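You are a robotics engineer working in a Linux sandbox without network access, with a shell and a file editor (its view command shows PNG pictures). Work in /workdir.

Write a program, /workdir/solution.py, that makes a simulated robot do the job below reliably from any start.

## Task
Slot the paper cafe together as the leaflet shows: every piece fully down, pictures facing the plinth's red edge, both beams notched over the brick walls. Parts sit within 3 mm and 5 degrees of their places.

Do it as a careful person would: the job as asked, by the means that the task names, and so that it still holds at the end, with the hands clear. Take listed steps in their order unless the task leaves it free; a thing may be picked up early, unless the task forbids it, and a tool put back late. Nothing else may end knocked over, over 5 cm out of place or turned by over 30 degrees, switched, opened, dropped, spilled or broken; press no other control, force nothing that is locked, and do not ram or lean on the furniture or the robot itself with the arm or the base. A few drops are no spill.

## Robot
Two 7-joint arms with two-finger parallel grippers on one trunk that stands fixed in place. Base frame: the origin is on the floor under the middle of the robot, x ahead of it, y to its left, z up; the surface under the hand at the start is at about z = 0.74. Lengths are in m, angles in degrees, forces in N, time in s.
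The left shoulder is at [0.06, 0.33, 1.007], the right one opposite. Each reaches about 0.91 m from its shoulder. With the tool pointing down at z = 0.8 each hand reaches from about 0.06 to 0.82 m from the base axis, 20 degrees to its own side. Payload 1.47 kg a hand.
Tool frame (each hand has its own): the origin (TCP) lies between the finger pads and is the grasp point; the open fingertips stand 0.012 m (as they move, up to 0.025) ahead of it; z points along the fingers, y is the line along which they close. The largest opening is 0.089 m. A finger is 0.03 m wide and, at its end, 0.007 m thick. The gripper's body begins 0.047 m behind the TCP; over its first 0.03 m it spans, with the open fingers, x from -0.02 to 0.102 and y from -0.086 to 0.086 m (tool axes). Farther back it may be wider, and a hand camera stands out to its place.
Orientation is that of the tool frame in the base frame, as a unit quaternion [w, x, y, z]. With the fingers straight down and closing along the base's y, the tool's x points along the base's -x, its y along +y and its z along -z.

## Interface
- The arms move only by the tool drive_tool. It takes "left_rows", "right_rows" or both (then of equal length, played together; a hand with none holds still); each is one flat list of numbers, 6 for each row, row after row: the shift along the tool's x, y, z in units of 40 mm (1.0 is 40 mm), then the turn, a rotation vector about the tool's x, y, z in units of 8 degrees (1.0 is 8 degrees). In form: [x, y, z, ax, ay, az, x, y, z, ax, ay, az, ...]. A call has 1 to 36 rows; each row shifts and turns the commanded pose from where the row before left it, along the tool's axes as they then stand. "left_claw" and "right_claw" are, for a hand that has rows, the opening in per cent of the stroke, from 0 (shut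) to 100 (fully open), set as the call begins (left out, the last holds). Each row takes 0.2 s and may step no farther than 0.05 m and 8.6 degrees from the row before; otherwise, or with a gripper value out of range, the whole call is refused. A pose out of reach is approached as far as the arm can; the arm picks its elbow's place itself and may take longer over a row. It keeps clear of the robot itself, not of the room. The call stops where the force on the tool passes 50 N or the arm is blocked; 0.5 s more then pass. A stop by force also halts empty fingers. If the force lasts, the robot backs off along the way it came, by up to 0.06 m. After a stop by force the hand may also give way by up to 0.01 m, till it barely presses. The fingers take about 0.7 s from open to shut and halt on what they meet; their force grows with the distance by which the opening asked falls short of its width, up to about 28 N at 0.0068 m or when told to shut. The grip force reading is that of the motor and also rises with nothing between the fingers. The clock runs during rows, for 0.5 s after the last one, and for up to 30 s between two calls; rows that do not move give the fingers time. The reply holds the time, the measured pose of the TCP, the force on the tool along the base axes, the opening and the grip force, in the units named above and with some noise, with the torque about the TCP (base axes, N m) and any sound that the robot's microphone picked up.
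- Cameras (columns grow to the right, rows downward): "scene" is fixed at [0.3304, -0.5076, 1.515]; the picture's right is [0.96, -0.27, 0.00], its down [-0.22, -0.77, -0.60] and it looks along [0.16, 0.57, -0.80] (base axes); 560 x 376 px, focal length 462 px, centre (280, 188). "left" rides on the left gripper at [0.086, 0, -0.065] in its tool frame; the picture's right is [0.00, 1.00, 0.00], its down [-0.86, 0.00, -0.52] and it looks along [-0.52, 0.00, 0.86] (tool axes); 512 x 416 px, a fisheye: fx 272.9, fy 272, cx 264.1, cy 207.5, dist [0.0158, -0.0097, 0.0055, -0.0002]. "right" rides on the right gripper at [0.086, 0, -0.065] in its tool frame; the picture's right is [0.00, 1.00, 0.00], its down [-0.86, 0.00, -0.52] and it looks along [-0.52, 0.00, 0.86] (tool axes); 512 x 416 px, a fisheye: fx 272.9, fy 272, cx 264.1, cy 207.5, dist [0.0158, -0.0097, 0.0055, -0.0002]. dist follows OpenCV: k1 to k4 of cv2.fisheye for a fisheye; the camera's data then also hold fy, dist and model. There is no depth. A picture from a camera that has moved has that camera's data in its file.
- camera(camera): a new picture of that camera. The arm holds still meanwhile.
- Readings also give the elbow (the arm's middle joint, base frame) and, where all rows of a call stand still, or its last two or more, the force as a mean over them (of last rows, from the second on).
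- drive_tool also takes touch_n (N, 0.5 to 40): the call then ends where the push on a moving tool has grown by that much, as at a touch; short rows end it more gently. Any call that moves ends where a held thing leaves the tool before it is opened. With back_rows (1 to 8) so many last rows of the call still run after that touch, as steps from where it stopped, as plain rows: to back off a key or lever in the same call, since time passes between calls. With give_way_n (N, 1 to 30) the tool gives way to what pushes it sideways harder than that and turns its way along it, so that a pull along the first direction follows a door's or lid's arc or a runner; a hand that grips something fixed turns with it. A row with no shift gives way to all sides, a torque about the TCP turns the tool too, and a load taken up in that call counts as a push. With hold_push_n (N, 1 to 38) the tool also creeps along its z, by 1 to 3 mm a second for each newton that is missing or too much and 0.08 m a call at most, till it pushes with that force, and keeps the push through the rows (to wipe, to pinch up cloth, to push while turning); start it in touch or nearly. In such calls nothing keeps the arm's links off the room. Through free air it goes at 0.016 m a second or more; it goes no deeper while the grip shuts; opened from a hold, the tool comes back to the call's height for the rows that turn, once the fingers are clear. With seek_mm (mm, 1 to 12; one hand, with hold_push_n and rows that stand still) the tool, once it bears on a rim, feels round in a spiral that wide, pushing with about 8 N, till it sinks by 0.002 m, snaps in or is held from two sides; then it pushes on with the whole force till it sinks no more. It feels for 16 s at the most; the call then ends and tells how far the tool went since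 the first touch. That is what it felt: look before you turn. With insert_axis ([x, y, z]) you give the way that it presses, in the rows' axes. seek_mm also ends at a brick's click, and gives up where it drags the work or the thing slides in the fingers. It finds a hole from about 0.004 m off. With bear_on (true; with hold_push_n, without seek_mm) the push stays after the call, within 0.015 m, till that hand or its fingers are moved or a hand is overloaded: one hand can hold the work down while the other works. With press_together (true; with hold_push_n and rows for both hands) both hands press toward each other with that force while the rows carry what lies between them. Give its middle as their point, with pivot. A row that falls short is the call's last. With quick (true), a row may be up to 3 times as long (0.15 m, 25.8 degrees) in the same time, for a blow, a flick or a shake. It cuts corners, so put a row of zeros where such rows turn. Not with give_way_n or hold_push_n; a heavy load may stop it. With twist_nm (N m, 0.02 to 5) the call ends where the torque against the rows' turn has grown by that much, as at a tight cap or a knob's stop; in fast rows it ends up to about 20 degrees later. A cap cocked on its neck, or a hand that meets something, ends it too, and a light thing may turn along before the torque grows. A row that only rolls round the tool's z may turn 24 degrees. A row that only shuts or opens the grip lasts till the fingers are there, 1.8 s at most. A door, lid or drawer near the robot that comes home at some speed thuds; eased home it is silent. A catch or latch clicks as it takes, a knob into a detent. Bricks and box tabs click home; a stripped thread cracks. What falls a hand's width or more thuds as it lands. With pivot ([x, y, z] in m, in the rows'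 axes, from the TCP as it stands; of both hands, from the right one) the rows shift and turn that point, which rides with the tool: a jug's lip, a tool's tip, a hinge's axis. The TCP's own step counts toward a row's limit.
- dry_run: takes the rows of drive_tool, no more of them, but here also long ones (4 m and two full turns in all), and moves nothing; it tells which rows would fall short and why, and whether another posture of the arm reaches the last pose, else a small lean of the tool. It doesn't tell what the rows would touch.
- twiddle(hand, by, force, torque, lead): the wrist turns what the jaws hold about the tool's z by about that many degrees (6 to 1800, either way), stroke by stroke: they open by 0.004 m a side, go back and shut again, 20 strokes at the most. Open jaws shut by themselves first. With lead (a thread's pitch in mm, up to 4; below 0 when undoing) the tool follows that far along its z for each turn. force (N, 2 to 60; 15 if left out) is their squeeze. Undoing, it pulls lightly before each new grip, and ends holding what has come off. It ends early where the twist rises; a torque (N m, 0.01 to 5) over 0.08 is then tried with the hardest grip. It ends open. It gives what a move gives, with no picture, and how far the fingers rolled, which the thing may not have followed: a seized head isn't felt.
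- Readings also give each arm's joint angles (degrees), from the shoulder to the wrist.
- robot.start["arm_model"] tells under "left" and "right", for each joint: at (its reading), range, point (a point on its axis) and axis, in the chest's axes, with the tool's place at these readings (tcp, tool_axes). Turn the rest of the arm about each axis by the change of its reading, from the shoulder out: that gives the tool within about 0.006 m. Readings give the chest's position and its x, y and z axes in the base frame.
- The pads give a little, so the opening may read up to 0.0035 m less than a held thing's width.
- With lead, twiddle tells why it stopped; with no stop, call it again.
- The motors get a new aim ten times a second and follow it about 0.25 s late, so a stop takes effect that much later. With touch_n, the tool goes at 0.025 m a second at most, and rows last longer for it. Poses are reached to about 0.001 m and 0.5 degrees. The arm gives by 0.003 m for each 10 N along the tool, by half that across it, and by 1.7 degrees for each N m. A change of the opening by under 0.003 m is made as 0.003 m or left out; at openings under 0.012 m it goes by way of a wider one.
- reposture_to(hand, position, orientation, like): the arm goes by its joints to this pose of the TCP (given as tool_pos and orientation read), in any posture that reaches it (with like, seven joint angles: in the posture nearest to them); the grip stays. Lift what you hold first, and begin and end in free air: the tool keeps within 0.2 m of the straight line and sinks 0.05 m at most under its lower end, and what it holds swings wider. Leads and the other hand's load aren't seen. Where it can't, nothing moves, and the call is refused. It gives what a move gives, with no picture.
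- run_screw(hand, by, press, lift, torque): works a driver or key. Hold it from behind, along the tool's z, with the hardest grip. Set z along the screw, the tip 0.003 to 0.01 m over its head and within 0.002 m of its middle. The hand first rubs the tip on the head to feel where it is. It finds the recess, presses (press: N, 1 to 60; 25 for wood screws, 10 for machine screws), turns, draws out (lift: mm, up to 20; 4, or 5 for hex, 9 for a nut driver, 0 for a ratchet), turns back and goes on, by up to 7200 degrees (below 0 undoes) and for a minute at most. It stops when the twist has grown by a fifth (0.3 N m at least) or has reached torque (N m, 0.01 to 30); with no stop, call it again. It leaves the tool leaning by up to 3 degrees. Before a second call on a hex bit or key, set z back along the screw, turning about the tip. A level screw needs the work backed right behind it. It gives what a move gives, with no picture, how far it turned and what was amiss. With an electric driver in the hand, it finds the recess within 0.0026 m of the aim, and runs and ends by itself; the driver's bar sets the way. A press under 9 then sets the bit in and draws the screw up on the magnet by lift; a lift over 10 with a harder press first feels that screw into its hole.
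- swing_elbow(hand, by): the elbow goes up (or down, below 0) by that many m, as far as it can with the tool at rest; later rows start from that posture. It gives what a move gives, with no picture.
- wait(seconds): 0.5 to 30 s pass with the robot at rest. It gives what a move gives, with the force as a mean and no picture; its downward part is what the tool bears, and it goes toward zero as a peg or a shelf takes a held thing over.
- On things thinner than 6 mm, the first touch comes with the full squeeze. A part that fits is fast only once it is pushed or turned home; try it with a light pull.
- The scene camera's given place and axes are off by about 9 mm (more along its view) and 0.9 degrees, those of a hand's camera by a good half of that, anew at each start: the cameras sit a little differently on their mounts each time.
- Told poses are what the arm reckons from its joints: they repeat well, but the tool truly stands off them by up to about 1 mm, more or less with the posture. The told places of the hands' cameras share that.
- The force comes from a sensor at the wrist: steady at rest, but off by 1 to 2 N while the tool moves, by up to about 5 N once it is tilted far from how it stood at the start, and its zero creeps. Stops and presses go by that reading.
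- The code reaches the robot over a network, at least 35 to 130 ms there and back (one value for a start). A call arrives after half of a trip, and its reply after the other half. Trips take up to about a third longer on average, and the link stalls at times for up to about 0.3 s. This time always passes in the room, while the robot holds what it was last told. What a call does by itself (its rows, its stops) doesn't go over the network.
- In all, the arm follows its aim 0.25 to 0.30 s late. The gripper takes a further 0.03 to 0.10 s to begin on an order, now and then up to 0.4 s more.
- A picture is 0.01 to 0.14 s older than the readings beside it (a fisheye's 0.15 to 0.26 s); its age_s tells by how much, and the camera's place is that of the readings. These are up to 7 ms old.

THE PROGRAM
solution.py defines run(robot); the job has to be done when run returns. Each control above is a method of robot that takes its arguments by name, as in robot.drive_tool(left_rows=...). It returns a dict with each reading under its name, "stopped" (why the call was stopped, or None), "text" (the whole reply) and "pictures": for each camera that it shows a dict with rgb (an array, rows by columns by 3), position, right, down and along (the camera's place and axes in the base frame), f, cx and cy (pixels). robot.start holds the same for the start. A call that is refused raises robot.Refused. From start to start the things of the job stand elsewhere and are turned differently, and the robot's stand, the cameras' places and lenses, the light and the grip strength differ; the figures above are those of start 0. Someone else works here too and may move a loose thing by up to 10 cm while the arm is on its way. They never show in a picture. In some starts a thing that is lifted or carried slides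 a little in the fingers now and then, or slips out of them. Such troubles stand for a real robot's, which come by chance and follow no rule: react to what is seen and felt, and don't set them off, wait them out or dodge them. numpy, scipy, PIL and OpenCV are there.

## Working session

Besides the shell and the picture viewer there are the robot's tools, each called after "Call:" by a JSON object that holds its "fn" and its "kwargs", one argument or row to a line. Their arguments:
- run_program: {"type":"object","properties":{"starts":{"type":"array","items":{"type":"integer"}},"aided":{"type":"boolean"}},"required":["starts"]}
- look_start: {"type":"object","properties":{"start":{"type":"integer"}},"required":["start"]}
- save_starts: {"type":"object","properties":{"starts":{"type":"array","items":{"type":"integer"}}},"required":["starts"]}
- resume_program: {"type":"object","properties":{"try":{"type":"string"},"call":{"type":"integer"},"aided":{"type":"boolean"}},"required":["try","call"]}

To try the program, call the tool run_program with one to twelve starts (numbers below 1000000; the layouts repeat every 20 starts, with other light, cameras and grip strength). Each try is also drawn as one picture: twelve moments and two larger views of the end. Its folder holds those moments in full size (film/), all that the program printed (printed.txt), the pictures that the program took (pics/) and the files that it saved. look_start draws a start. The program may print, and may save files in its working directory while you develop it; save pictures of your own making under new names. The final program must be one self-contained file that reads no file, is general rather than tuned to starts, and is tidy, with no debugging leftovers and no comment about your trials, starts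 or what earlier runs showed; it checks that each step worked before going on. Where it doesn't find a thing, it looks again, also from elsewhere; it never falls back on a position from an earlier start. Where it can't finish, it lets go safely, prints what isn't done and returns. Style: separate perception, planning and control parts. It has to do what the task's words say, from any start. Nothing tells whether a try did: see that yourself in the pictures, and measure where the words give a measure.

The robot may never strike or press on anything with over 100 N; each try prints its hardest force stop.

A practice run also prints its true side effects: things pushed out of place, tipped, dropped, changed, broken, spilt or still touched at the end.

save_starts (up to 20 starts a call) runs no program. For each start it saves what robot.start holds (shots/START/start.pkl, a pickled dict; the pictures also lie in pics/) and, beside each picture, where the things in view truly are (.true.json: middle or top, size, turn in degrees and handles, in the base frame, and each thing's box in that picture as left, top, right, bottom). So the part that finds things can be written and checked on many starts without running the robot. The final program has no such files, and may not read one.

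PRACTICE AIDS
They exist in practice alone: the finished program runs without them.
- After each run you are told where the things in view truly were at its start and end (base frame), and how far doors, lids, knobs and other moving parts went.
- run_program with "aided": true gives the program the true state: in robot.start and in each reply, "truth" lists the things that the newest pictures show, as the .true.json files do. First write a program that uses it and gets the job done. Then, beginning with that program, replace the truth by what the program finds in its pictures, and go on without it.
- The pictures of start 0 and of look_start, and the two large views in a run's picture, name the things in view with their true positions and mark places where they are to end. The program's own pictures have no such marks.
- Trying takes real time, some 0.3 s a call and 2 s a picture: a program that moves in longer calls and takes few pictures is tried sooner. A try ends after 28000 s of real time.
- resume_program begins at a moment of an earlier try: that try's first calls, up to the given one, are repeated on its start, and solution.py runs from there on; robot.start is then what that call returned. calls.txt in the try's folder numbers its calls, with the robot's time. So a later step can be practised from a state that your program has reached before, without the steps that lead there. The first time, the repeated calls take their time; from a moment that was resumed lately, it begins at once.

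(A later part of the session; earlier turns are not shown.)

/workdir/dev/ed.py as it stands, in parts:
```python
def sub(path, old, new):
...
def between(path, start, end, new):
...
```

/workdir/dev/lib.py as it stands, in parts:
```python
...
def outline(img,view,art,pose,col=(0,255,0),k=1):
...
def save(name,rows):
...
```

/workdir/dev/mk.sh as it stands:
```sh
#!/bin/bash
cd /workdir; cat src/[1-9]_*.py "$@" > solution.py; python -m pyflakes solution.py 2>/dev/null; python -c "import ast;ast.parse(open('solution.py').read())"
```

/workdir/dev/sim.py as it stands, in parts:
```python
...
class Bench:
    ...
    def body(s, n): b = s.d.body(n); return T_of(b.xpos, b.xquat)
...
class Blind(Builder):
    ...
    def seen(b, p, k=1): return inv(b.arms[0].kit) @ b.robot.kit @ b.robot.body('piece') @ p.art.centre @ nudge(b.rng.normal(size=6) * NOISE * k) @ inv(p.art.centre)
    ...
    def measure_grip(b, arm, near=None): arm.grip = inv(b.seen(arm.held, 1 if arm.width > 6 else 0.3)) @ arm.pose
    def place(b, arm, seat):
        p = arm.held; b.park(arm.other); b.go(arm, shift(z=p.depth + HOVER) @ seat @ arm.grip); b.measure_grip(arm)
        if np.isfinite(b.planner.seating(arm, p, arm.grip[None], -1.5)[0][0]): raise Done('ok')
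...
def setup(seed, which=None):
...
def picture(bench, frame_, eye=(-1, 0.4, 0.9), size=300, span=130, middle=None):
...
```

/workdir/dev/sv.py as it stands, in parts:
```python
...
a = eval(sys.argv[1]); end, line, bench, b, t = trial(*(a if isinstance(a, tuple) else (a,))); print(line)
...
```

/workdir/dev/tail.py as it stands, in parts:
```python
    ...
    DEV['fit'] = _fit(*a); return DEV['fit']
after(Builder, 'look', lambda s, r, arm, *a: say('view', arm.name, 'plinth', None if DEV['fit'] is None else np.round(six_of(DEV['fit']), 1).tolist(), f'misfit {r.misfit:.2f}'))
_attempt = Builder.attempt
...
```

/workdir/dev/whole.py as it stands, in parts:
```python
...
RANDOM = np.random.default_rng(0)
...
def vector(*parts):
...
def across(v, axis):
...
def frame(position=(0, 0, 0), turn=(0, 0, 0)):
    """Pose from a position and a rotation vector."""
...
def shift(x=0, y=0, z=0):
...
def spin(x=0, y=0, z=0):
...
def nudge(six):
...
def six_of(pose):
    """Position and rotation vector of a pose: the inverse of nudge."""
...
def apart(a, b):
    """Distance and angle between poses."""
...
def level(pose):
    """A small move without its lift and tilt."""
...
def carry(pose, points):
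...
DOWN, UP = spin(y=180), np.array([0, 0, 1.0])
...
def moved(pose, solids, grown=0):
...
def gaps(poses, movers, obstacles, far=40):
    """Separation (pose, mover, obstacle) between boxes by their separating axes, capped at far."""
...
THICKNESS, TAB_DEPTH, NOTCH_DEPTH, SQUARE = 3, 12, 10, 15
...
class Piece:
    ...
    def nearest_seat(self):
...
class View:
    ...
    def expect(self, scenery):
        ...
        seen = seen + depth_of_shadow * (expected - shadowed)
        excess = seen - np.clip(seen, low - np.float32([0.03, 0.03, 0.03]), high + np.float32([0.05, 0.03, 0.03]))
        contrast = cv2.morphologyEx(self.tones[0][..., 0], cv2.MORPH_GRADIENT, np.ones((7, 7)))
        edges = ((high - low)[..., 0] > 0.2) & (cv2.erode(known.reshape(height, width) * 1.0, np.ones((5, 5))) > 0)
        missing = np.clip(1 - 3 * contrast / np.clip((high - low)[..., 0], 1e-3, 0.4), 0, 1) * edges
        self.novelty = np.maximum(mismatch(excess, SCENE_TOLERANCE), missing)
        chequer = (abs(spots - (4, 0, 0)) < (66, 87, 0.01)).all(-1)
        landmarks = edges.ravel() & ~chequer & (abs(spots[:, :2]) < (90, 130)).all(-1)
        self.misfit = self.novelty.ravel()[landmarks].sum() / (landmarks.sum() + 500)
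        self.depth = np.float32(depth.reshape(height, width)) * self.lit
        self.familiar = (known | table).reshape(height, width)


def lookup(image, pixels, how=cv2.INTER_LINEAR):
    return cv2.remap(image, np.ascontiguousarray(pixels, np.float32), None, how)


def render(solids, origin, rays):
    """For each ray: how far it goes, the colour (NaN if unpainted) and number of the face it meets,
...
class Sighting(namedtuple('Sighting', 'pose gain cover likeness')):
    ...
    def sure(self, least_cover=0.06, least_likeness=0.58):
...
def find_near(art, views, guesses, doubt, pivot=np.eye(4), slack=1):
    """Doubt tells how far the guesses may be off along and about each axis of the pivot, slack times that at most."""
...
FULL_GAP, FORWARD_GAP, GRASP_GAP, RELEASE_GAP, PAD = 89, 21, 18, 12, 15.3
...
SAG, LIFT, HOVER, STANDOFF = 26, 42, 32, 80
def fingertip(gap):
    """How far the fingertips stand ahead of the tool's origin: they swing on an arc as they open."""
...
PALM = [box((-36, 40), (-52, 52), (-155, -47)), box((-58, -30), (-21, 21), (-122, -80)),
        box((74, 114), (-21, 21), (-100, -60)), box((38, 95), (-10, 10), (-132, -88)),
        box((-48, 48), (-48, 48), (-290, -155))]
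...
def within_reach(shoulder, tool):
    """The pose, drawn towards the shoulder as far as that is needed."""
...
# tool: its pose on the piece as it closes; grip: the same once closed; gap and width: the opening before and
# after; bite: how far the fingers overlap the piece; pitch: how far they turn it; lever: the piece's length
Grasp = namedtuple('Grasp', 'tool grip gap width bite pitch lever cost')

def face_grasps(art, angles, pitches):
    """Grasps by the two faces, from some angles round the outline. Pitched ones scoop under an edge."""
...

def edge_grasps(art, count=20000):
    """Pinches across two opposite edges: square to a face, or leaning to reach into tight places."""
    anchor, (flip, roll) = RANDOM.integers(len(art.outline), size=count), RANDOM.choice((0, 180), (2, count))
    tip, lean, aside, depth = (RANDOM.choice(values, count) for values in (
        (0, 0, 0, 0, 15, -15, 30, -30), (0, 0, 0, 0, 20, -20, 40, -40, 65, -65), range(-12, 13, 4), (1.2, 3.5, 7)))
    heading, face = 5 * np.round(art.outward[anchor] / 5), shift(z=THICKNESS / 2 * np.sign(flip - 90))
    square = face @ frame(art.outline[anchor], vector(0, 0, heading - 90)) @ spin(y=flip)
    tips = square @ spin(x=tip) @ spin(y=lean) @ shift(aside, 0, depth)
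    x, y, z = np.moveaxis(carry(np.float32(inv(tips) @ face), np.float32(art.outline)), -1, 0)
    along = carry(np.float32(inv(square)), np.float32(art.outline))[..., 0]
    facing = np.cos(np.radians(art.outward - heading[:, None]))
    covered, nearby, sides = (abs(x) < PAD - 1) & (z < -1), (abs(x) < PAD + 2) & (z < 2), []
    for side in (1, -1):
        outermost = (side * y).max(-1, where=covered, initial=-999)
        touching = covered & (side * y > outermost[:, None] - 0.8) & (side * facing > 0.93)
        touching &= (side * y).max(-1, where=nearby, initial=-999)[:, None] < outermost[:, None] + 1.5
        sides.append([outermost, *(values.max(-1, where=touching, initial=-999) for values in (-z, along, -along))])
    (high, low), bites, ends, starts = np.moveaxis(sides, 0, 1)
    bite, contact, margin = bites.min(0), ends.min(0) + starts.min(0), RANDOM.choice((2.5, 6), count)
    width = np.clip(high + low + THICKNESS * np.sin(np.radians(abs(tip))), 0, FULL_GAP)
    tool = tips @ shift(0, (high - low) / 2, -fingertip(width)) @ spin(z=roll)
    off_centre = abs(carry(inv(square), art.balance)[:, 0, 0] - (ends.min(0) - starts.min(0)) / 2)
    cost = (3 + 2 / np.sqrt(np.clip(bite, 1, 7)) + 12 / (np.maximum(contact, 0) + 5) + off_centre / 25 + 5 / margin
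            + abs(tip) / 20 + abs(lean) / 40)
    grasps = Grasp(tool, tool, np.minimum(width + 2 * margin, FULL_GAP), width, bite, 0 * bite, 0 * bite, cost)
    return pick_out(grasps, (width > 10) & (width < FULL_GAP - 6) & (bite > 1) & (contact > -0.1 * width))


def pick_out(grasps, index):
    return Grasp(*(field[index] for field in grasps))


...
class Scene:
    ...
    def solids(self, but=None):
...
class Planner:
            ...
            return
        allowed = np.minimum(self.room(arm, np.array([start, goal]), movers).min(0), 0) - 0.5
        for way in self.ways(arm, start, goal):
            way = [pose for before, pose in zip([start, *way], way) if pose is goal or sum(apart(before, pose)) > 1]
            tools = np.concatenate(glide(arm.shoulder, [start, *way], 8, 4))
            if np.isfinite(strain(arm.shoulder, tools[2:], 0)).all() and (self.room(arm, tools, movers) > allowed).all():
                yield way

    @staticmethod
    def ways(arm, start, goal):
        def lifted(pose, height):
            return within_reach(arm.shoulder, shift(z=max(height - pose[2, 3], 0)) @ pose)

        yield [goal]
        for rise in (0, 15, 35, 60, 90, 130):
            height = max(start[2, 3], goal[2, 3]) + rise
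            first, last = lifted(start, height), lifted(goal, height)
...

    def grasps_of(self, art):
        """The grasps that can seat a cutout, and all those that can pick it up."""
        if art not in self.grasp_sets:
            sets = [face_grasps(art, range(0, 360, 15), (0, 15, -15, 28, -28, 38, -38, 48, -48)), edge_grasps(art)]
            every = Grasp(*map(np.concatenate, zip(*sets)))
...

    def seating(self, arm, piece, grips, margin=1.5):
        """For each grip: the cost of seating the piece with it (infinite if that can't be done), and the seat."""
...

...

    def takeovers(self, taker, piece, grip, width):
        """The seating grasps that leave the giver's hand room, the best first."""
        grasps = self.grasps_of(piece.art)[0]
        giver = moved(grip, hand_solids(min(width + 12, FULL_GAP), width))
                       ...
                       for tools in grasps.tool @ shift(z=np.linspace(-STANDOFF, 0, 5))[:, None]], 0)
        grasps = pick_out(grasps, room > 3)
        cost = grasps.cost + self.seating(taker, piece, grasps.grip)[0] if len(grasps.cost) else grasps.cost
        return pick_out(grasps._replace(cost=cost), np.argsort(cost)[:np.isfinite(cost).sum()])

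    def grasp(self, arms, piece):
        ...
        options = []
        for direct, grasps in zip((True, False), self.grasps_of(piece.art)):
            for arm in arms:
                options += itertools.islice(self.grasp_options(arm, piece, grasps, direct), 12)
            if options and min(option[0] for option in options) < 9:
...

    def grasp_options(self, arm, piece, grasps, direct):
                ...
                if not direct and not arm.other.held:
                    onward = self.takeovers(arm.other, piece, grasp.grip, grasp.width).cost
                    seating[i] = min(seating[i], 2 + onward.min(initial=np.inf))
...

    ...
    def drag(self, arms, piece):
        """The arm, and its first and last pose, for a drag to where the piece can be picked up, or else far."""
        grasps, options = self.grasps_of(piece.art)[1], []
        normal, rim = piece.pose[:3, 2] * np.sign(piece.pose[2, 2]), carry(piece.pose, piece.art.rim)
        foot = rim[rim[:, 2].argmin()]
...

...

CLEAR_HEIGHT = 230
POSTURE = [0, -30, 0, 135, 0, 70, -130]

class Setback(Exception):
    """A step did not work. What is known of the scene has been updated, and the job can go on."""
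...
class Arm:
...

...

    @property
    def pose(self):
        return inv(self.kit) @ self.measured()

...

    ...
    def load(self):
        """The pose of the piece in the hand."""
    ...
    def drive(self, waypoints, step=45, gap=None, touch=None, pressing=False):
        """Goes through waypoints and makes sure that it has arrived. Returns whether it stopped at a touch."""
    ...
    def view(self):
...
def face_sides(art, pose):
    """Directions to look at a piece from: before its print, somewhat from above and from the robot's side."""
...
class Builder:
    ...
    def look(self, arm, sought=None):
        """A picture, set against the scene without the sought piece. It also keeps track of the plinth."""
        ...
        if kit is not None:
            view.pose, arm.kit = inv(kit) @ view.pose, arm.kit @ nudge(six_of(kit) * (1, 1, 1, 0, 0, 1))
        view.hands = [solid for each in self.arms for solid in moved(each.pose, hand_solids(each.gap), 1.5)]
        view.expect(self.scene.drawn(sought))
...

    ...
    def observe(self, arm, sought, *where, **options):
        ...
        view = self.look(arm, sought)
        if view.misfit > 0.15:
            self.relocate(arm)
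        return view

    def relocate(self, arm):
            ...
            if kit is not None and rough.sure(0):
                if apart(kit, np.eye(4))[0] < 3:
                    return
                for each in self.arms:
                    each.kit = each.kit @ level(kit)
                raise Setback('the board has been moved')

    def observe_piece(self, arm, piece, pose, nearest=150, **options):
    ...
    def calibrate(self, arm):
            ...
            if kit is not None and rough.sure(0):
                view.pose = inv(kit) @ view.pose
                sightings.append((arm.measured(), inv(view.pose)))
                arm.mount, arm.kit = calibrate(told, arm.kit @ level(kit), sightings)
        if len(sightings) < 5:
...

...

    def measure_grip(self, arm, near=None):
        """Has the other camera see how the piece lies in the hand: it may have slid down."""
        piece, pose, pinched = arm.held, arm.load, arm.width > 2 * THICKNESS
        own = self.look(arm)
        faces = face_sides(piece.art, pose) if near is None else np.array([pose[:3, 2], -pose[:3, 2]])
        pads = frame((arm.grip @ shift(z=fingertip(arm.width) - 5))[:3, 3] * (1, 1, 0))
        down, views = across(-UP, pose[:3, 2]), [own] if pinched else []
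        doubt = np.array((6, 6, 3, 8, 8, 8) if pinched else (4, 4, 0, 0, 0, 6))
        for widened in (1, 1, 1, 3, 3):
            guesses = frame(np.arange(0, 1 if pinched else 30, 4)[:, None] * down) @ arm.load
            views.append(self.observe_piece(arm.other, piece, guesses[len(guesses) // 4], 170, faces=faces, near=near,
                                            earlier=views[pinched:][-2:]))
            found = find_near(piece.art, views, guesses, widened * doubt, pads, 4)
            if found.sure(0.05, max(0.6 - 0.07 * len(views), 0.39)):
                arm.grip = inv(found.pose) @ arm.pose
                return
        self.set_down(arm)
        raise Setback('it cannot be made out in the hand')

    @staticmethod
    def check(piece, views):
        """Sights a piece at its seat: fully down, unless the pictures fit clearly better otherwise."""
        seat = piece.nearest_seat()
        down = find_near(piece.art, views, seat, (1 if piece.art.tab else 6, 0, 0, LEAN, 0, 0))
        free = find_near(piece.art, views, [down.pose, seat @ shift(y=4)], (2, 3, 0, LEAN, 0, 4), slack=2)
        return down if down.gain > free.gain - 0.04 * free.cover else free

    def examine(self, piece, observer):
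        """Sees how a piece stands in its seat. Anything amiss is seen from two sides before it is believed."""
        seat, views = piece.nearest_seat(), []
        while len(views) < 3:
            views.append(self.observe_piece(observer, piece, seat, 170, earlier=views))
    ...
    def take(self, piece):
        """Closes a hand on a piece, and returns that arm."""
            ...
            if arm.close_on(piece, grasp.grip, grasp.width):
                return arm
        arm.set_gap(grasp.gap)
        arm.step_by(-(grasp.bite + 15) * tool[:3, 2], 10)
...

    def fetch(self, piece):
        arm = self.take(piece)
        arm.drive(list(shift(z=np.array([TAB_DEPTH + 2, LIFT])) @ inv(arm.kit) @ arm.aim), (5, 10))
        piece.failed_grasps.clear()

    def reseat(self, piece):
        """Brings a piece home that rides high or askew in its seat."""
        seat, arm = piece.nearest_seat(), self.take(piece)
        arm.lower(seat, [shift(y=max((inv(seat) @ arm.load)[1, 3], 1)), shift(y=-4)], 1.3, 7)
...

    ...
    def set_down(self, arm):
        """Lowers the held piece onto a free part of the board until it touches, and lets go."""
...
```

View /workdir/view/a.png

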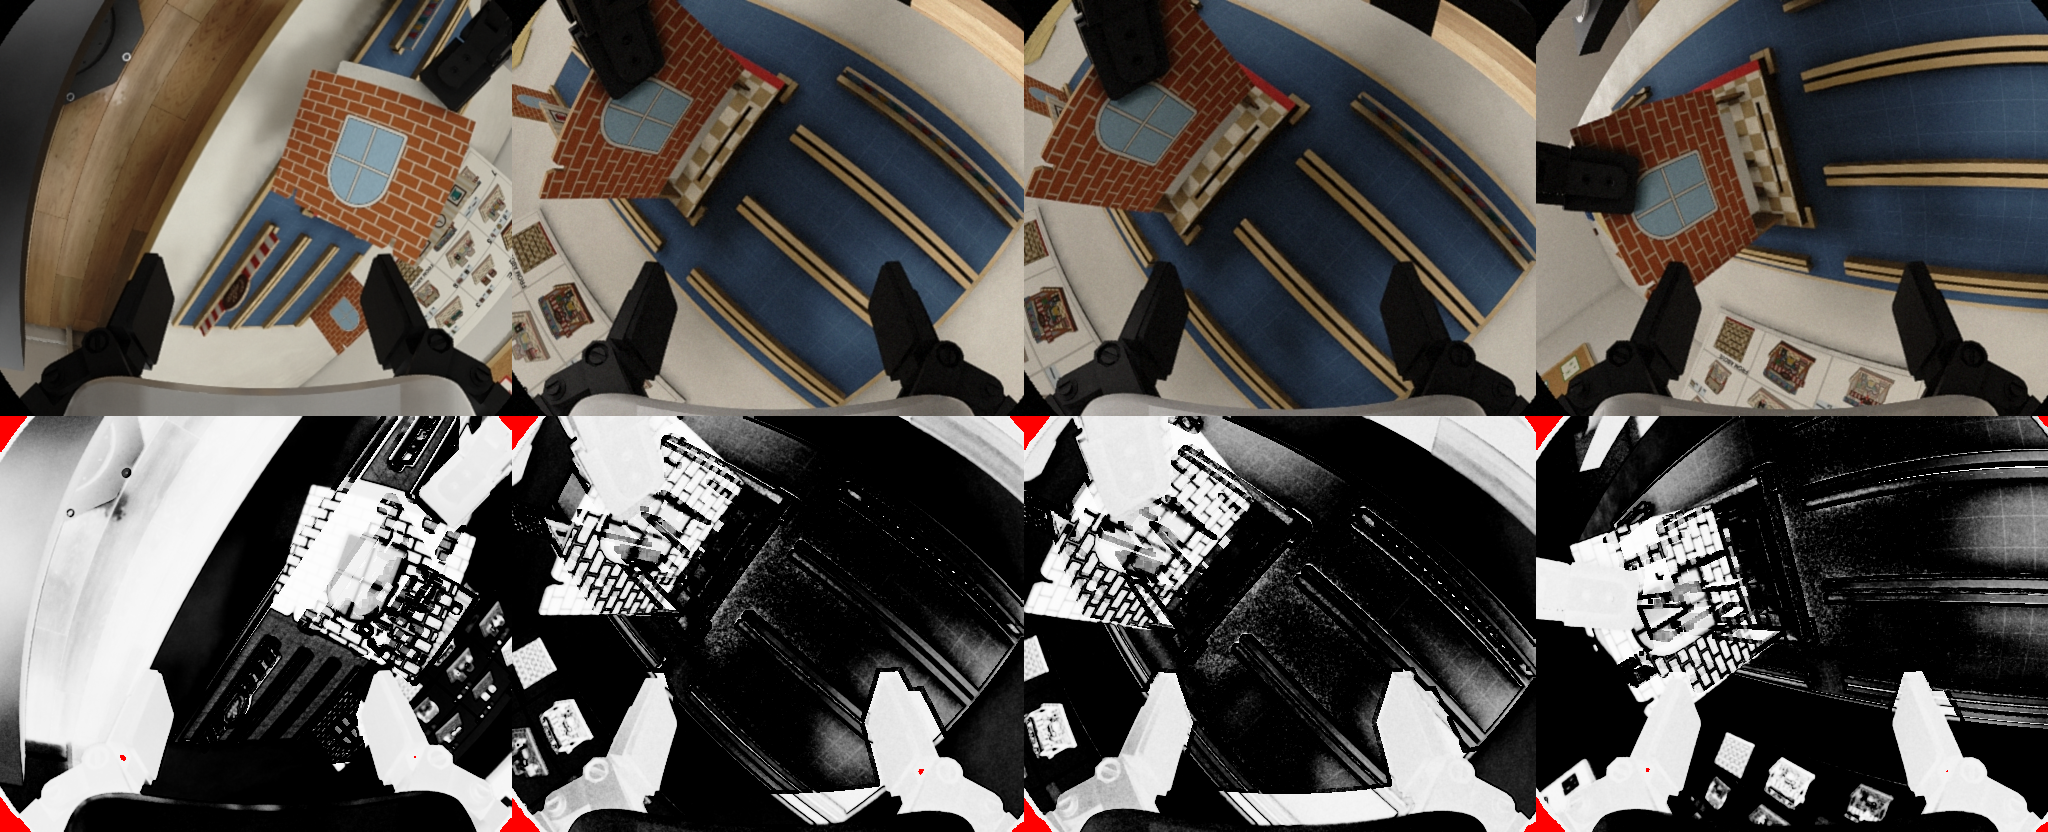

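```bash
cd /workdir/dev; cat > p_.py <<'E'
from ed import *
sub(3,"""        self.misfit = self.novelty.ravel()[landmarks].sum() / (landmarks.sum() + 500)
""","""        self.landmarks = rays[landmarks], self.novelty.ravel()[landmarks]
""")
sub(3,"""        self.familiar = (known | table).reshape(height, width)
""","""        self.familiar = (known | table).reshape(height, width)

    def misfit(self, loose):
        \"\"\"The share of the edges round the plinth that don't show where they should, but for those behind solids.\"\"\"
        rays, novelty = self.landmarks
        bare = render(loose, self.pose[:3, 3], rays)[0] > 1e5
        return novelty[bare].sum() / (bare.sum() + 500)
""")
sub(6,"""            view.pose, arm.kit = inv(kit) @ view.pose, arm.kit @ nudge(six_of(kit) * (1, 1, 1, 0, 0, 1))
""","""            view.pose = inv(kit) @ view.pose
            arm.follow_kit(kit)
""")
sub(6,"""        if view.misfit > 0.15:
""","""        loose = [(each.load, each.held) for each in self.arms if each.held]
        loose += [(sought.last_pose if sought.pose is None else sought.pose, sought)] if sought else []
        if view.misfit([solid for pose, piece in loose for solid in moved(pose, piece.art.solids, 8)]) > 0.15:
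""")
sub(6,"""                if apart(kit, np.eye(4))[0] < 3:
                    return
                for each in self.arms:
                    each.kit = each.kit @ level(kit)
                raise""","""                arm.follow_kit(level(kit))
                if apart(kit, np.eye(4))[0] < 3:
                    return
                raise""")
sub(5,"""    @property
    def pose(self):""","""    def follow_kit(self, seen):
        \"\"\"Takes over a sighting of the kit. What this arm's own errors can't explain holds for the other arm too.\"\"\"
        change = six_of(seen) * (1, 1, 1, 0, 0, 1)
        excess = (change - np.clip(change, -ARM_ERROR, ARM_ERROR)) * (1, 1, 0, 0, 0, 1)
        self.kit, self.other.kit = self.kit @ nudge(change), self.other.kit @ nudge(excess)

    @property
    def pose(self):""")
sub(5,"""CLEAR_HEIGHT = 230
""","""CLEAR_HEIGHT, ARM_ERROR = 230, np.array([0.8, 0.8, 0.8, 0.3, 0.3, 0.3])
""")
sub('/workdir/dev/tail.py',", f'misfit {r.misfit:.2f}'))",", f'misfit {r.misfit([]):.2f}'))")
E
python p_.py; ./mk.sh; export OMP_NUM_THREADS=1 OPENBLAS_NUM_THREADS=1; python sv.py 80 0 | cut -c1-400
```

```text
80 left bric [  8 167  -1] n2 board a7 pinch80/89 b1 l0, HO, ! hand cannot get at it, HO, !other hand missed it, HO, !slipped out of fingers, BOARD 170
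0 left None peak 2.4 gaps 12.0 12.0 [  7.8 167.3  -1.4] in tool [-63.   0.  41.   0.   0.  92.] board [-0. -0.  0.]
1 left None peak 1.2 gaps 89.0 12.0 [  7.8 167.3  -1.4] in tool [-63.   0.  41.   0.   0.  92.] board [-0. -0.  0.]
2 left None peak 0.5 gaps 89.0 12.0 [  7.8 167.3  -1.4] in tool [-63.   0.   9.   0.   0.  92.] board [-0. -0.  0.]
3 left None peak 1.5 gaps 80.3 12.0 [  6.3 167.4  -1. ] in tool [-63.  -1.   9.   1.  -1.  91.] board [ 0.1 -0.1 -0. ]
4 left None peak 1.2 gaps 80.3 12.0 [  9.4 170.2  19.3] in tool [-59.  -1.  30.  21.  19.  89.] board [ 0.1 -0.1 -0. ]
5 left None peak 3.3 gaps 80.3 12.0 [-39.6 140.5  32.4] in tool [-27.  -1.  57.  61.  59.  75.] board [ -90.5 -143.3   11. ]
6 left None peak 1.0 gaps 80.2 12.0 [-13.5 125.6 155.8] in tool [-22.  -1.  58.  65.  64.  73.] board [ -90.5 -143.4   11. ]
7 right None peak 2.8 gaps 80.0 12.0 [-14.1 125.5 155.7] in tool [ -0.  -1. 140. -88.  23.  23.] board [ -90.5 -143.4   11. ]
8 right None peak 0.1 gaps 0.0 24.0 [ 43.7 175.8  -1.2] in tool [-140.   78.  209.  -34.  -72.   35.] board [ -90.5 -143.5   11. ]
9 right None peak 1.5 gaps -0.0 24.0 [ 42.5 176.3  -3.5] in tool [-142.   77.  179.  -36.  -74.   33.] board [ -90.5 -143.5   11. ]
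10 right None peak 0.5 gaps 0.0 24.0 [ 42.5 176.3  -3.5] in tool [-142.   77.  130.  -36.  -74.   33.] board [ -90.5 -143.5   11. ]
11 right None peak 0.2 gaps 0.0 -0.0 [ 42.5 176.3  -3.5] in tool [-142.   77.  130.  -36.  -74.   33.] board [ -90.5 -143.5   11. ]
```

View /workdir/view/a.png

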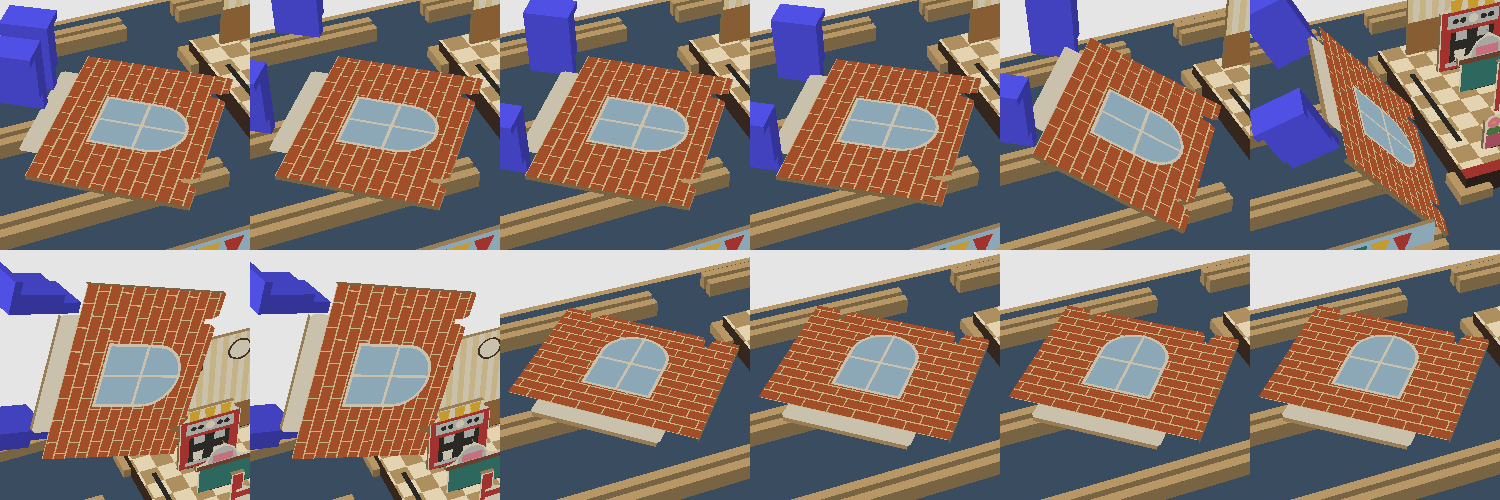

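```bash
cd /workdir/dev; cat > p_.py <<'E'
from ed import *
sub(4,"""    cost = (3 + 2 / np.sqrt(np.clip(bite, 1, 7)) + 12 / (np.maximum(contact, 0) + 5) + off_centre / 25 + 5 / margin
            + abs(tip) / 20 + abs(lean) / 40)
    grasps = Grasp(tool, tool, np.minimum(width + 2 * margin, FULL_GAP), width, bite, 0 * bite, 0 * bite, cost)
""","""    cost = (3 + 2 / np.sqrt(np.clip(bite, 1, 7)) + 12 / (np.maximum(contact, 0) + 5) + 5 / margin
            + off_centre * (0.03 + art.width * art.height / 1e5) + abs(tip) / 20 + abs(lean) / 40)
    grasps = Grasp(tool, tool, np.minimum(width + 2 * margin, FULL_GAP), width, bite, 0 * bite, abs(along).max(-1), cost)
""")
sub(4,"""# after; bite: how far the fingers overlap the piece; pitch: how far they turn it; lever: the piece's length
""","""# after; bite: how far the fingers overlap the piece; pitch: how far they turn it; lever: how far it reaches out
""")
between(6,"    def measure_grip(self, arm, near=None):","    @staticmethod",'''    def measure_grip(self, arm, near=None):
        """Has the other camera see how the piece lies in the hand: it may have slid down."""
        piece, pose, own = arm.held, arm.load, self.look(arm)
        faces = face_sides(piece.art, pose) if near is None else np.array([pose[:3, 2], -pose[:3, 2]])
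        views = [own] if arm.pinching else []
        for widened in (1, 1, 1, 3, 3):
            views.append(self.observe_piece(arm.other, piece, shift(z=-5) @ arm.load, 170, faces=faces, near=near,
                                            earlier=views[arm.pinching:][-2:]))
            if self.fit_grip(arm, views, widened):
                return
        self.set_down(arm)
        raise Setback('it cannot be made out in the hand')

    @staticmethod
    def fit_grip(arm, views, widened):
        """A piece that is held by its faces can slide down; one that is pinched by its edges can swing."""
        pads = arm.grip @ shift(z=fingertip(arm.width) - 5)
        pads[2, 3] = 0
        if arm.pinching:
            guesses, doubt = arm.load @ pads @ spin(y=np.arange(0, 360, 20)) @ inv(pads), (6, 6, 3, 8, 8, 8)
            height = carry(guesses, arm.held.art.balance)[:, 0, 2]
            guesses = guesses[height <= height[0]]
        else:
            guesses = frame(np.arange(0, 30, 4)[:, None] * across(-UP, arm.load[:3, 2])) @ arm.load
            doubt = (4, 4, 0, 0, 0, 6)
        found = find_near(arm.held.art, views, guesses, widened * np.array(doubt), frame(pads[:3, 3]), 4)
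        if sure := found.sure(0.05, max(0.6 - 0.07 * len(views), 0.39)):
            arm.grip = inv(found.pose) @ arm.pose
        return sure

''')
sub(5,"""    @property
    def shoulder(self):""","""    @property
    def pinching(self):
        \"\"\"Whether the piece in the hand is held by its edges.\"\"\"
        return self.width > 2 * THICKNESS

    @property
    def shoulder(self):""")
sub(6,"""        arm = self.take(piece)
        arm.drive(list(shift(z=np.array([TAB_DEPTH + 2, LIFT])) @ inv(arm.kit) @ arm.aim), (5, 10))
        piece.failed_grasps.clear()
""","""        \"\"\"Picks a piece up. A pinched one is lifted so high that it can swing freely.\"\"\"
        arm, grasp = self.take(piece)
        low, high = shift(z=np.array([TAB_DEPTH + 2, LIFT + arm.pinching * grasp.lever])) @ inv(arm.kit) @ arm.aim
        arm.drive([low, within_reach(arm.shoulder, high)], (5, 10))
        piece.failed_grasps.clear()
        if arm.pinching:
            self.fit_grip(arm, [self.look(arm)], 1)
""")
sub(6,"""returns that arm.\"\"\"""","""returns that arm and its grasp.\"\"\"""")
sub(6,"""                return arm
""","""                return arm, grasp
""")
sub(6,"seat, arm = piece.nearest_seat(), self.take(piece)","seat, (arm, _) = piece.nearest_seat(), self.take(piece)")
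sub('/workdir/dev/sim.py',"    def place(b, arm, seat):","""    def look(b, arm): return None
    def fit_grip(b, arm, views, w): arm.grip = inv(b.seen(arm.held, 2)) @ arm.pose
    def place(b, arm, seat):""")
E
python p_.py; ./mk.sh; export OMP_NUM_THREADS=1 OPENBLAS_NUM_THREADS=1;  timeout 570 python sim.py "[7,11,18,20,26,29,30,35,36,38,43,47,48,51,52,60,63,67,80,81,82,90]"; cut -c1-400 sim.log
```

```text
{'ok': 19, 'FAIL': 2, 'away': 1}
7 flower bo [-80  -7  -2] n39 ok a8 pinch39/51 b11 l40, HO, !hands cannot meet, pinch39/51 b6 l20, HO [10s]
11 right bri [   0 -150   -1] n3 ok a5 face b6 p48, HO [11s]
18 blue chai [-39 106  -4] n24 ok a9 !t had to be slid along, BOARD 22, !t had to be slid along, BOARD 27, pinch25/30 b3 l20, HO [28s]
20 red chair [ -18 -107   -4] n22 ok a13 !t had to be slid along, BOARD 7, !t had to be slid along x3, pinch25/37 b1 l0, HO [32s]
26 bunting b [-71 219 -15] n0 ok a9 !t had to be slid along x2, pinch27/32 b1 l0, HO [20s]
29 dresser [  95 -125   -7] n11 away a6 !t had to be slid along, BOARD 5, pinch53/65 b1 l0, !slipped out of fingers [6s]
30 pot plant [ 11 -12   2] n0 ok KNOCK5 a9 !t had to be slid along, BOARD 11, pinch62/74 b1 l0, !fingers missed it, BOARD 6, pinch62/74 b1 l0, HO [25s]
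35 flower bo [ -83 -210   -9] n15 ok a10 pinch48/60 b4 l0, HO, ! hand cannot get at it, HO, ! hand cannot get at it, HO, !hands cannot meet, BOARD 3, pinch39/51 b7 l20, HO [13s]
36 chalkboar [ -95 -150   -6] n41 FAIL a16 !t had to be slid along x7 [48s]
38 left bric [ 25 157  -3] n0 ok a5 face b6 p48, HO [9s]
43 dresser [  76 -165  -14] n0 ok a8 pinch79/84 b2 l20, HO, !slipped out of fingers, pinch53/65 b1 l0, HO [9s]
47 round tab [  0 289  -9] n14 ok a8 pinch37/49 b1 l0, HO, !hands cannot meet, pinch37/49 b1 l0, HO [9s]
48 red chair [ -45 -129   -4] n90 ok KNOCK5 a9 face b9, HO, ! hand cannot get at it, HO, !hands cannot meet, face b13, HO [13s]
51 striped w [93 -5 21] n24 ok a11 face b37, !fingers missed it, !t had to be slid along, BOARD 9, !t had to be slid along, BOARD 13, face b13 p48, HO [23s]
52 left bric [ -9 131  -1] n3 ok a5 face b6 p48, HO [10s]
60 blue chai [-14 -74   2] n0 ok a9 !t had to be slid along, BOARD 6, !t had to be slid along, BOARD 9, pinch16/21 b1 l0, HO [21s]
63 flower bo [ -43 -149   -3] n0 FAIL KNOCK5 a16 pinch39/51 b1 l0, HO, ! hand cannot get at it, HO, !hands cannot meet, BOARD 5, !t had to be slid along x5 [71s]
67 right bri [   4 -167   -3] n0 ok a5 face b9 p-48, HO [9s]
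80 left bric [  8 167  -1] n2 ok a5 face b9 p48, HO [7s]
81 right bri [  43 -152   -4] n4 ok a5 face b9 p-48, HO [8s]
82 bunting b [ 25  12 102] n0 ok a6 face b33, ! arm finds no free way, face b21, ! arm finds no free way, face b29 [25s]
90 red chair [-57 -95   0] n32 ok a5 pinch25/30 b2 l20, HO [10s]
```

```bash
cd /workdir/dev; export OMP_NUM_THREADS=1 OPENBLAS_NUM_THREADS=1; python sv.py 36 0 "(-0.3,0.5,1)" | cut -c1-200; cp ../view/a.png ../view/b.png;  python sv.py 63 6 "(-0.3,0.5,1)" | cut -c1-200; python -c "
import cv2, numpy as np
cv2.imwrite('../view/a.png', np.vstack([cv2.imread('../view/b.png'), cv2.imread('../view/a.png')]))"
```

```text
36 chalkboar [ -95 -150   -6] n41 FAIL a16 !t had to be slid along x7
0 right None peak 1.3 gaps 12.0 0.0 [ -93.5 -150.9   -7.7] in tool [ 10.   8.  60. -23.  24.  96.] board [-0. -0. -0.]
1 right as much as was asked peak 3.9 gaps 12.0 0.0 [ -93.5 -150.9   -7.7] in tool [ 10.   8.  26. -23.  24.  96.] board [-0.   0.1 -0. ]
2 right None peak 3.3 gaps 12.0 0.0 [ -92.4 -151.1   -7.9] in tool [  5.  22.  21. -25.  21. 110.] board [ 1.2 -0.7  0.3]
3 right None peak 2.5 gaps 12.0 0.0 [ -92.5 -151.1   -8.1] in tool [  5.  22.  53. -25.  19. 111.] board [ 1.2 -0.7  0.3]
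4 right None peak 1.4 gaps 12.0 -0.0 [ -92.4 -151.1   -8.1] in tool [-21. 102. 278.   8.  26. -26.] board [ 1.2 -0.7  0.3]
5 right None peak 3.7 gaps 12.0 0.0 [ -92.4 -151.1   -8.1] in tool [  -2.   -8.   58.   26.   17. -102.] board [ 1.2 -0.7  0.3]
6 right as much as was asked peak 3.7 gaps 12.0 -0.0 [ -92.5 -151.1   -8.1] in tool [  -2.   -8.   27.   25.   17. -102.] board [ 1.2 -0.8  0.3]
7 right None peak 3.3 gaps 12.0 0.0 [ -91.1 -149.9   -8.5] in tool [ -6. -10.  25.  21.  19. -86.] board [2.8 1.7 0.4]
8 right None peak 2.5 gaps 12.0 0.0 [ -91.1 -149.9   -8.5] in tool [ -6. -10.  56.  21.  19. -86.] board [2.8 1.7 0.4]
9 right None peak 4.7 gaps 12.0 -0.0 [ -91.1 -149.9   -8.5] in tool [-22. 107. 278.   8.  25. -25.] board [2.8 1.7 0.4]
10 right None peak 1.6 gaps 12.0 0.0 [ -91.1 -149.9   -8.5] in tool [ -4.  13.  58. -31.  13. 140.] board [2.8 1.7 0.4]
11 right as much as was asked peak 3.6 gaps 12.0 -0.0 [ -91.1 -149.9   -8.5] in tool [ -4.  13.  28. -31.  14. 140.] board [2.8 1.7 0.4]
63 flower bo [ -43 -149   -3] n0 FAIL KNOCK5 a16 pinch39/51 b1 l0, HO, ! hand cannot get at it, HO, !hands cannot meet, BOARD 5, !t had to be slid along x5
6 right None peak 1.6 gaps 12.0 39.0 [-68.6  53.  154.9] in tool [   9.   -0.   22. -127.  127.    2.] board [ 0.9 -0.2 -0.4]
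7 right None peak 4.4 gaps 12.0 39.0 [-81.9 168.7  26.3] in tool [   9.   -0.   22. -127.  127.    2.] board [ 0.9 -0.2 -0.4]
8 right as much as was asked peak 4.7 gaps 12.0 39.0 [-81.3 168.9   1.5] in tool [   9.   -0.   22. -127.  127.    1.] board [ 0.5 -0.2 -0.3]
9 right None peak 1.1 gaps 12.0 41.1 [-80.1 172.1 -14.5] in tool [  15.   -3.   37.  116. -110.  -40.] board [-0.1 -0.3 -0.2]
10 right None peak 48.3 gaps 12.0 51.0 [-77.2 172.4 -14.5] in tool [  56.  -10.  105.  116. -109.  -41.] board [-5.  -0.1  0.3]
11 right None peak 2.4 gaps 12.0 51.0 [-77.2 172.4 -14.5] in tool [ 184.  473.  285.  -50. -173.   -0.] board [-5.  -0.1  0.3]
12 left None peak 3.6 gaps 0.0 51.0 [-77.2 172.4 -14.5] in tool [  1.   3.  58. 171. -57.  -0.] board [-5.  -0.1  0.3]
13 left as much as was asked peak 3.9 gaps -0.0 51.0 [-77.2 172.4 -14.5] in tool [  1.   3.  26. 171. -57.   0.] board [-5.  -0.1  0.3]
14 left None peak 4.0 gaps -0.0 51.0 [-76.9 167.9 -14.6] in tool [  1.   2.  26. 171. -57.   0.] board [-4.9 -1.8  0.5]
15 left None peak 2.4 gaps 0.0 51.0 [-76.9 167.9 -14.6] in tool [   1.    2.   57. -171.   57.   -0.] board [-4.9 -1.8  0.5]
16 left None peak 3.6 gaps -0.0 51.0 [-76.9 167.9 -14.6] in tool [  56. -250.  284.   43. -175.    0.] board [-4.9 -1.8  0.5]
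17 left None peak 3.6 gaps 0.0 51.0 [-76.9 167.9 -14.6] in tool [   4.   -0.   58. -167.   66.   -0.] board [-4.9 -1.8  0.5]
```

View /workdir/view/a.png

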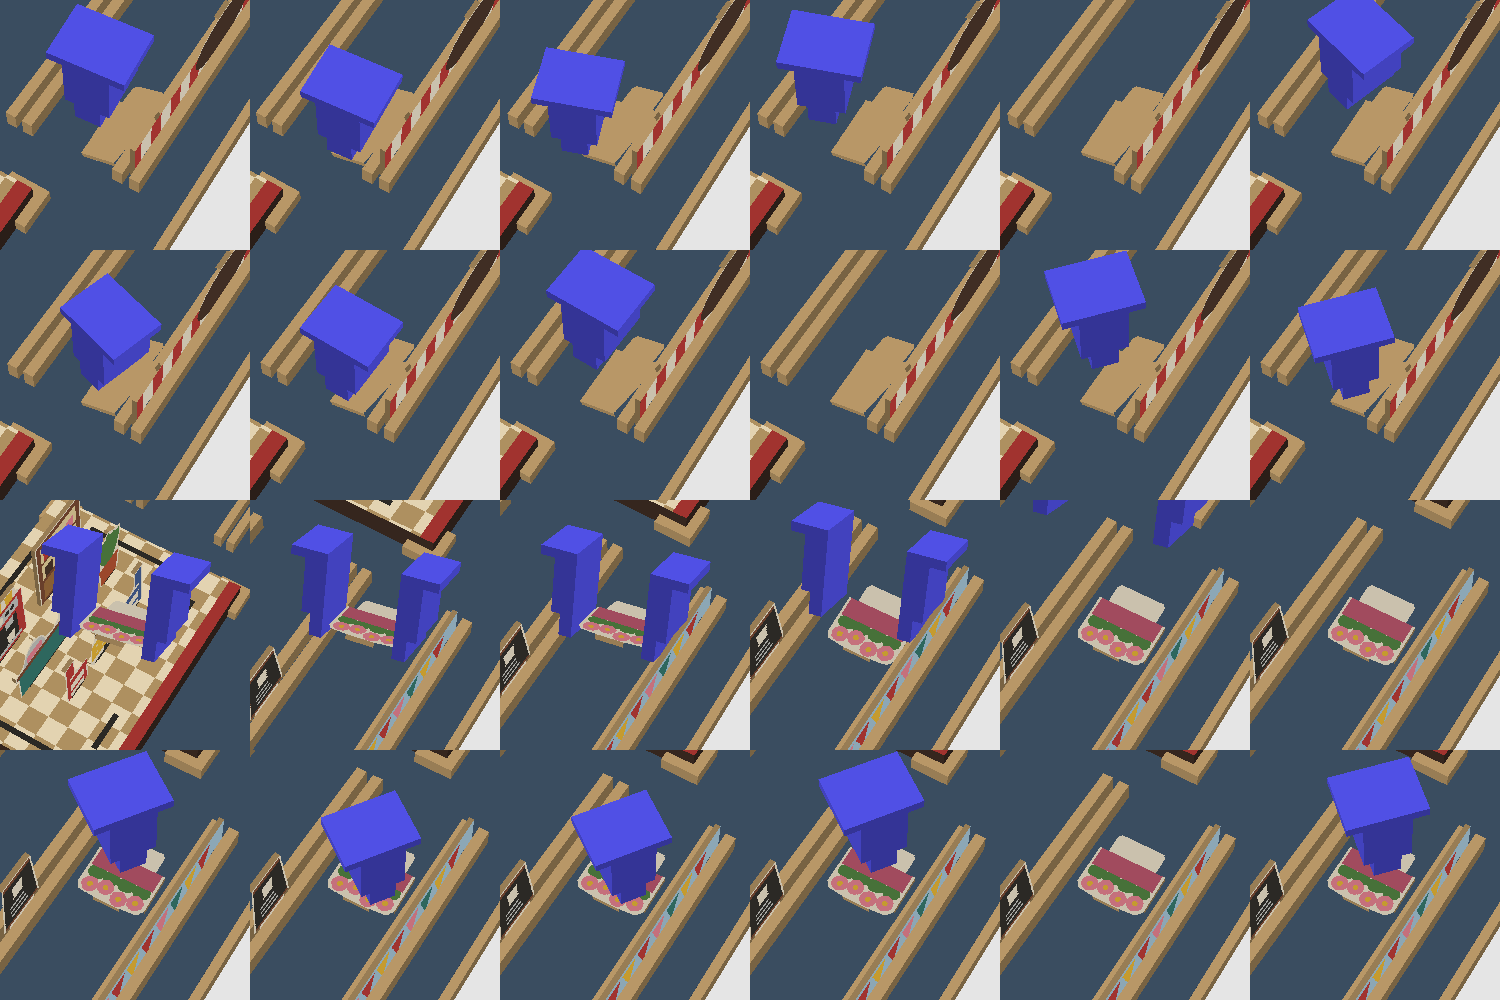

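```bash
cd /workdir/dev; cat > p_.py <<'E'
from ed import *
between(4,"def edge_grasps(art, count=20000):","def pick_out",'''def edge_grasps(art, pose, count=30000):
    """Pinches across two opposite edges of a cutout at a pose: square to its face, or more or less from above."""
    def often_zero(spread):
        return RANDOM.normal(0, spread, count) * (RANDOM.random(count) < 0.6)

    anchor, (roll, margin) = RANDOM.integers(len(art.outline), size=count), RANDOM.choice((0, 1), (2, count))
    heading, face = 5 * np.round(art.outward[anchor] / 5), shift(z=THICKNESS / 2 * np.sign(pose[2, 2]))
    square = face @ frame(art.outline[anchor], vector(0, 0, heading - 90)) @ spin(y=180 * (pose[2, 2] > 0))
    ahead, aside, below = -(pose @ square)[:, 2, :3].T
    lean = (np.degrees(np.arctan2(ahead, below)) + often_zero(25)) * (RANDOM.random(count) < 0.8)
    tip = np.clip(often_zero(12) - np.degrees(np.arcsin(aside)) * RANDOM.random(count), -30, 30)
    tips = square @ spin(x=tip) @ spin(y=lean) @ shift(RANDOM.uniform(-13, 13, count), 0, 1.2 + abs(often_zero(8)))
    x, y, z = np.moveaxis(carry(np.float32(inv(tips) @ face), np.float32(art.outline)), -1, 0)
    along = carry(np.float32(inv(square)), np.float32(art.outline))[..., 0]
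    facing = np.cos(np.radians(np.float32(art.outward - heading[:, None])))
    covered, nearby, sides = (abs(x) < PAD - 1) & (z < -1), (abs(x) < PAD + 2) & (z < 2), []
    for side in (1, -1):
        outermost = (side * y).max(-1, where=covered, initial=-999)
        touching = covered & (side * y > outermost[:, None] - 0.8) & (side * facing > 0.93)
        touching &= (side * y).max(-1, where=nearby, initial=-999)[:, None] < outermost[:, None] + 1.5
        sides.append([outermost, *(values.max(-1, where=touching, initial=-999) for values in (-z, along, -along))])
    (high, low), bites, ends, starts = np.moveaxis(sides, 0, 1)
    bite, contact, margin = bites.min(0), ends.min(0) + starts.min(0), 2.5 + 3.5 * margin
    width = np.clip(high + low + THICKNESS * np.sin(np.radians(abs(tip))), 0, FULL_GAP)
    tool = tips @ shift(0, (high - low) / 2, -fingertip(width)) @ spin(z=180 * roll)
    off_centre = abs(carry(inv(square), art.balance)[:, 0, 0] - (ends.min(0) - starts.min(0)) / 2)
    cost = (3 + 2 / np.sqrt(np.clip(bite, 1, 7)) + 12 / (np.maximum(contact, 0) + 5) + 5 / margin + width / 80
            + off_centre * (0.03 + art.width * art.height / 1e5) + abs(tip) / 20 + abs(lean) / 40)
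    grasps = Grasp(tool, tool, np.minimum(width + 2 * margin, FULL_GAP), width, bite, 0 * bite, abs(along).max(-1), cost)
    return pick_out(grasps, (width > 10) & (width < FULL_GAP - 6) & (bite > 1) & (contact > -0.1 * width))


''')
between(4,"    def grasps_of(self, art):","    def seating",'''    def grasps_of(self, art, pose=None):
        """The grasps that can seat a cutout or, given its pose, all those that can pick it up."""
        if art not in self.grasp_sets:
            self.grasp_sets[art] = (face_grasps(art, (0, 10, -10, 20, -20, 30, -30), [0]),
                                    face_grasps(art, range(0, 360, 15), (0, 15, -15, 28, -28, 38, -38, 48, -48)))
        grasps, every = self.grasp_sets[art]
        if pose is not None:
            grasps = Grasp(*map(np.concatenate, zip(every, edge_grasps(art, pose))))
        return pick_out(grasps, gaps(grasps.grip, PALM, art.solids, 5).min((1, 2)) > 4)

''')
sub(4,"""    def takeovers(self, taker, piece, grip, width):""","""    def takeovers(self, taker, piece, grip, width, margin=1.5):""")
sub(4,"grasps = self.grasps_of(piece.art)[0]","grasps = self.grasps_of(piece.art)")
sub(4,"""        grasps = pick_out(grasps, room > 3)
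""","""        grasps = pick_out(grasps._replace(cost=grasps.cost + (6 - room) / 3), room > margin)
""")
sub(4,"""        for direct, grasps in zip((True, False), self.grasps_of(piece.art)):
""","""        for direct in (True, False):
            grasps = self.grasps_of(piece.art, None if direct else piece.pose)
""")
sub(4,"grasp.grip, grasp.width).cost","grasp.grip, grasp.width, 4).cost")
sub(4,"""        grasps, options = self.grasps_of(piece.art)[1], []
""","")
sub(4,"""        for arm in arms:
            handy =""","""        grasps, options = self.grasps_of(piece.art, flat), []
        for arm in arms:
            handy =""")
E
python p_.py; ./mk.sh; export OMP_NUM_THREADS=1 OPENBLAS_NUM_THREADS=1;  timeout 570 python sim.py "[7,18,20,26,29,30,35,36,43,47,48,51,60,63,82,90]"; cut -c1-400 sim.log
```

```text
{'ok': 12, 'FAIL': 2, 'board': 1, 'away': 1}
7 flower bo [-80  -7  -2] n39 ok a5 pinch39/51 b7 l32, HO [6s]
18 blue chai [-39 106  -4] n24 board a6 !t had to be slid along, BOARD 26, !t had to be slid along, BOARD 40 [34s]
20 red chair [ -18 -107   -4] n22 FAIL a16 !t had to be slid along, BOARD 4, !t had to be slid along x2, BOARD 9, !t had to be slid along x4 [69s]
26 bunting b [-71 219 -15] n0 ok a9 !t had to be slid along x2, BOARD 12, pinch27/32 b2 l1, HO [23s]
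29 dresser [  95 -125   -7] n11 away a4 pinch40/52 b2 l11, !slipped out of fingers [5s]
30 pot plant [ 11 -12   2] n0 ok KNOCK5 a5 pinch62/67 b1 l0, HO [5s]
35 flower bo [ -83 -210   -9] n15 ok a5 pinch48/60 b3 l14, HO [7s]
36 chalkboar [ -95 -150   -6] n41 ok a11 !t had to be slid along, BOARD 5, !t had to be slid along x2, BOARD 1, pinch22/27 b1 l3, HO [86s]
43 dresser [  76 -165  -14] n0 ok KNOCK5 a13 pinch79/89 b2 l8, !arm was stopped: force, pinch79/89 b2 l7, !arm was stopped: force, BOARD 5, !t had to be slid along, BOARD 12, !t had to be slid along, BOARD 5, pinch79/84 b1 l10, HO [21s]
47 round tab [  0 289  -9] n14 ok a5 pinch37/49 b3 l13, HO [5s]
48 red chair [ -45 -129   -4] n90 ok a7 face b9 p28, !fingers missed it, BOARD 13, face b9, HO [22s]
51 striped w [93 -5 21] n24 ok a10 face b37, !fingers missed it, !t had to be slid along, BOARD 9, !t had to be slid along, BOARD 16, face b9 p-48 [24s]
60 blue chai [-14 -74   2] n0 ok a9 !t had to be slid along, BOARD 5, pinch16/28 b1 l22, !fingers missed it, pinch16/28 b2 l28, HO [55s]
63 flower bo [ -43 -149   -3] n0 ok a5 pinch39/51 b4 l9, HO [6s]
82 bunting b [ 25  12 102] n0 ok a6 face b33, ! arm finds no free way, face b21, ! arm finds no free way, face b29 [26s]
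90 red chair [-57 -95   0] n32 FAIL a16 !t had to be slid along, BOARD 7, !t had to be slid along x5, BOARD 17, pinch16/28 b3 l11, HO [135s]
```

```bash
cd /workdir/dev; export OMP_NUM_THREADS=1 OPENBLAS_NUM_THREADS=1; cat > s0.py <<'E'
from sim import *
I = []
for seed in eval(sys.argv[1]):
    bench, p, rng = setup(seed); T = bench.body('piece'); far = shift(z=900)
    I.append([picture(bench, (T, far, 0, far, 0), eye, 250, max(130, p.art.width * 1.3)) for eye in ((-0.1, 0, 1), (-1, 0.5 * np.sign(T[1, 3]), 0.8))])
save('a', [[i[0] for i in I], [i[1] for i in I]])
E
python s0.py "[18,20,26,36,51,60,90]"; python sv.py 29 0 | cut -c1-160 | head -7;  cp ../view/a.png ../view/b.png; python s0.py "[18,20,26,36,51,60,90]"
```

```text
29 dresser [  95 -125   -7] n11 away a4 pinch40/52 b2 l11, !slipped out of fingers
0 right None peak 3.5 gaps 12.0 12.0 [  95.1 -124.6   -6.6] in tool [  45.    1.   42. -121. -123.   12.] board [0. 0. 0.]
1 right None peak 0.4 gaps 12.0 52.0 [  95.1 -124.6   -6.6] in tool [  45.    1.   42. -121. -123.   12.] board [0. 0. 0.]
2 right as much as was asked peak 4.8 gaps 12.0 52.0 [  95.1 -124.6   -6.6] in tool [  45.    0.   14. -122. -123.   13.] board [-0.   0.1  0. ]
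3 right None peak 0.2 gaps 12.0 52.0 [  95.1 -124.6   -6.6] in tool [  45.    0.   15. -122. -123.   13.] board [-0.   0.1  0. ]
4 right None peak 4.2 gaps 12.0 40.0 [  94.8 -122.8   -6.4] in tool [  45.    1.   15. -121. -123.   12.] board [ 0.4 -1.7 -0. ]
5 right None peak 3.9 gaps 12.0 3.0 [  83.4 -125.7   67.6] in tool [34. -0. 57. 90.  5. -5.] board [ 0.8 -1.7  0. ]
```

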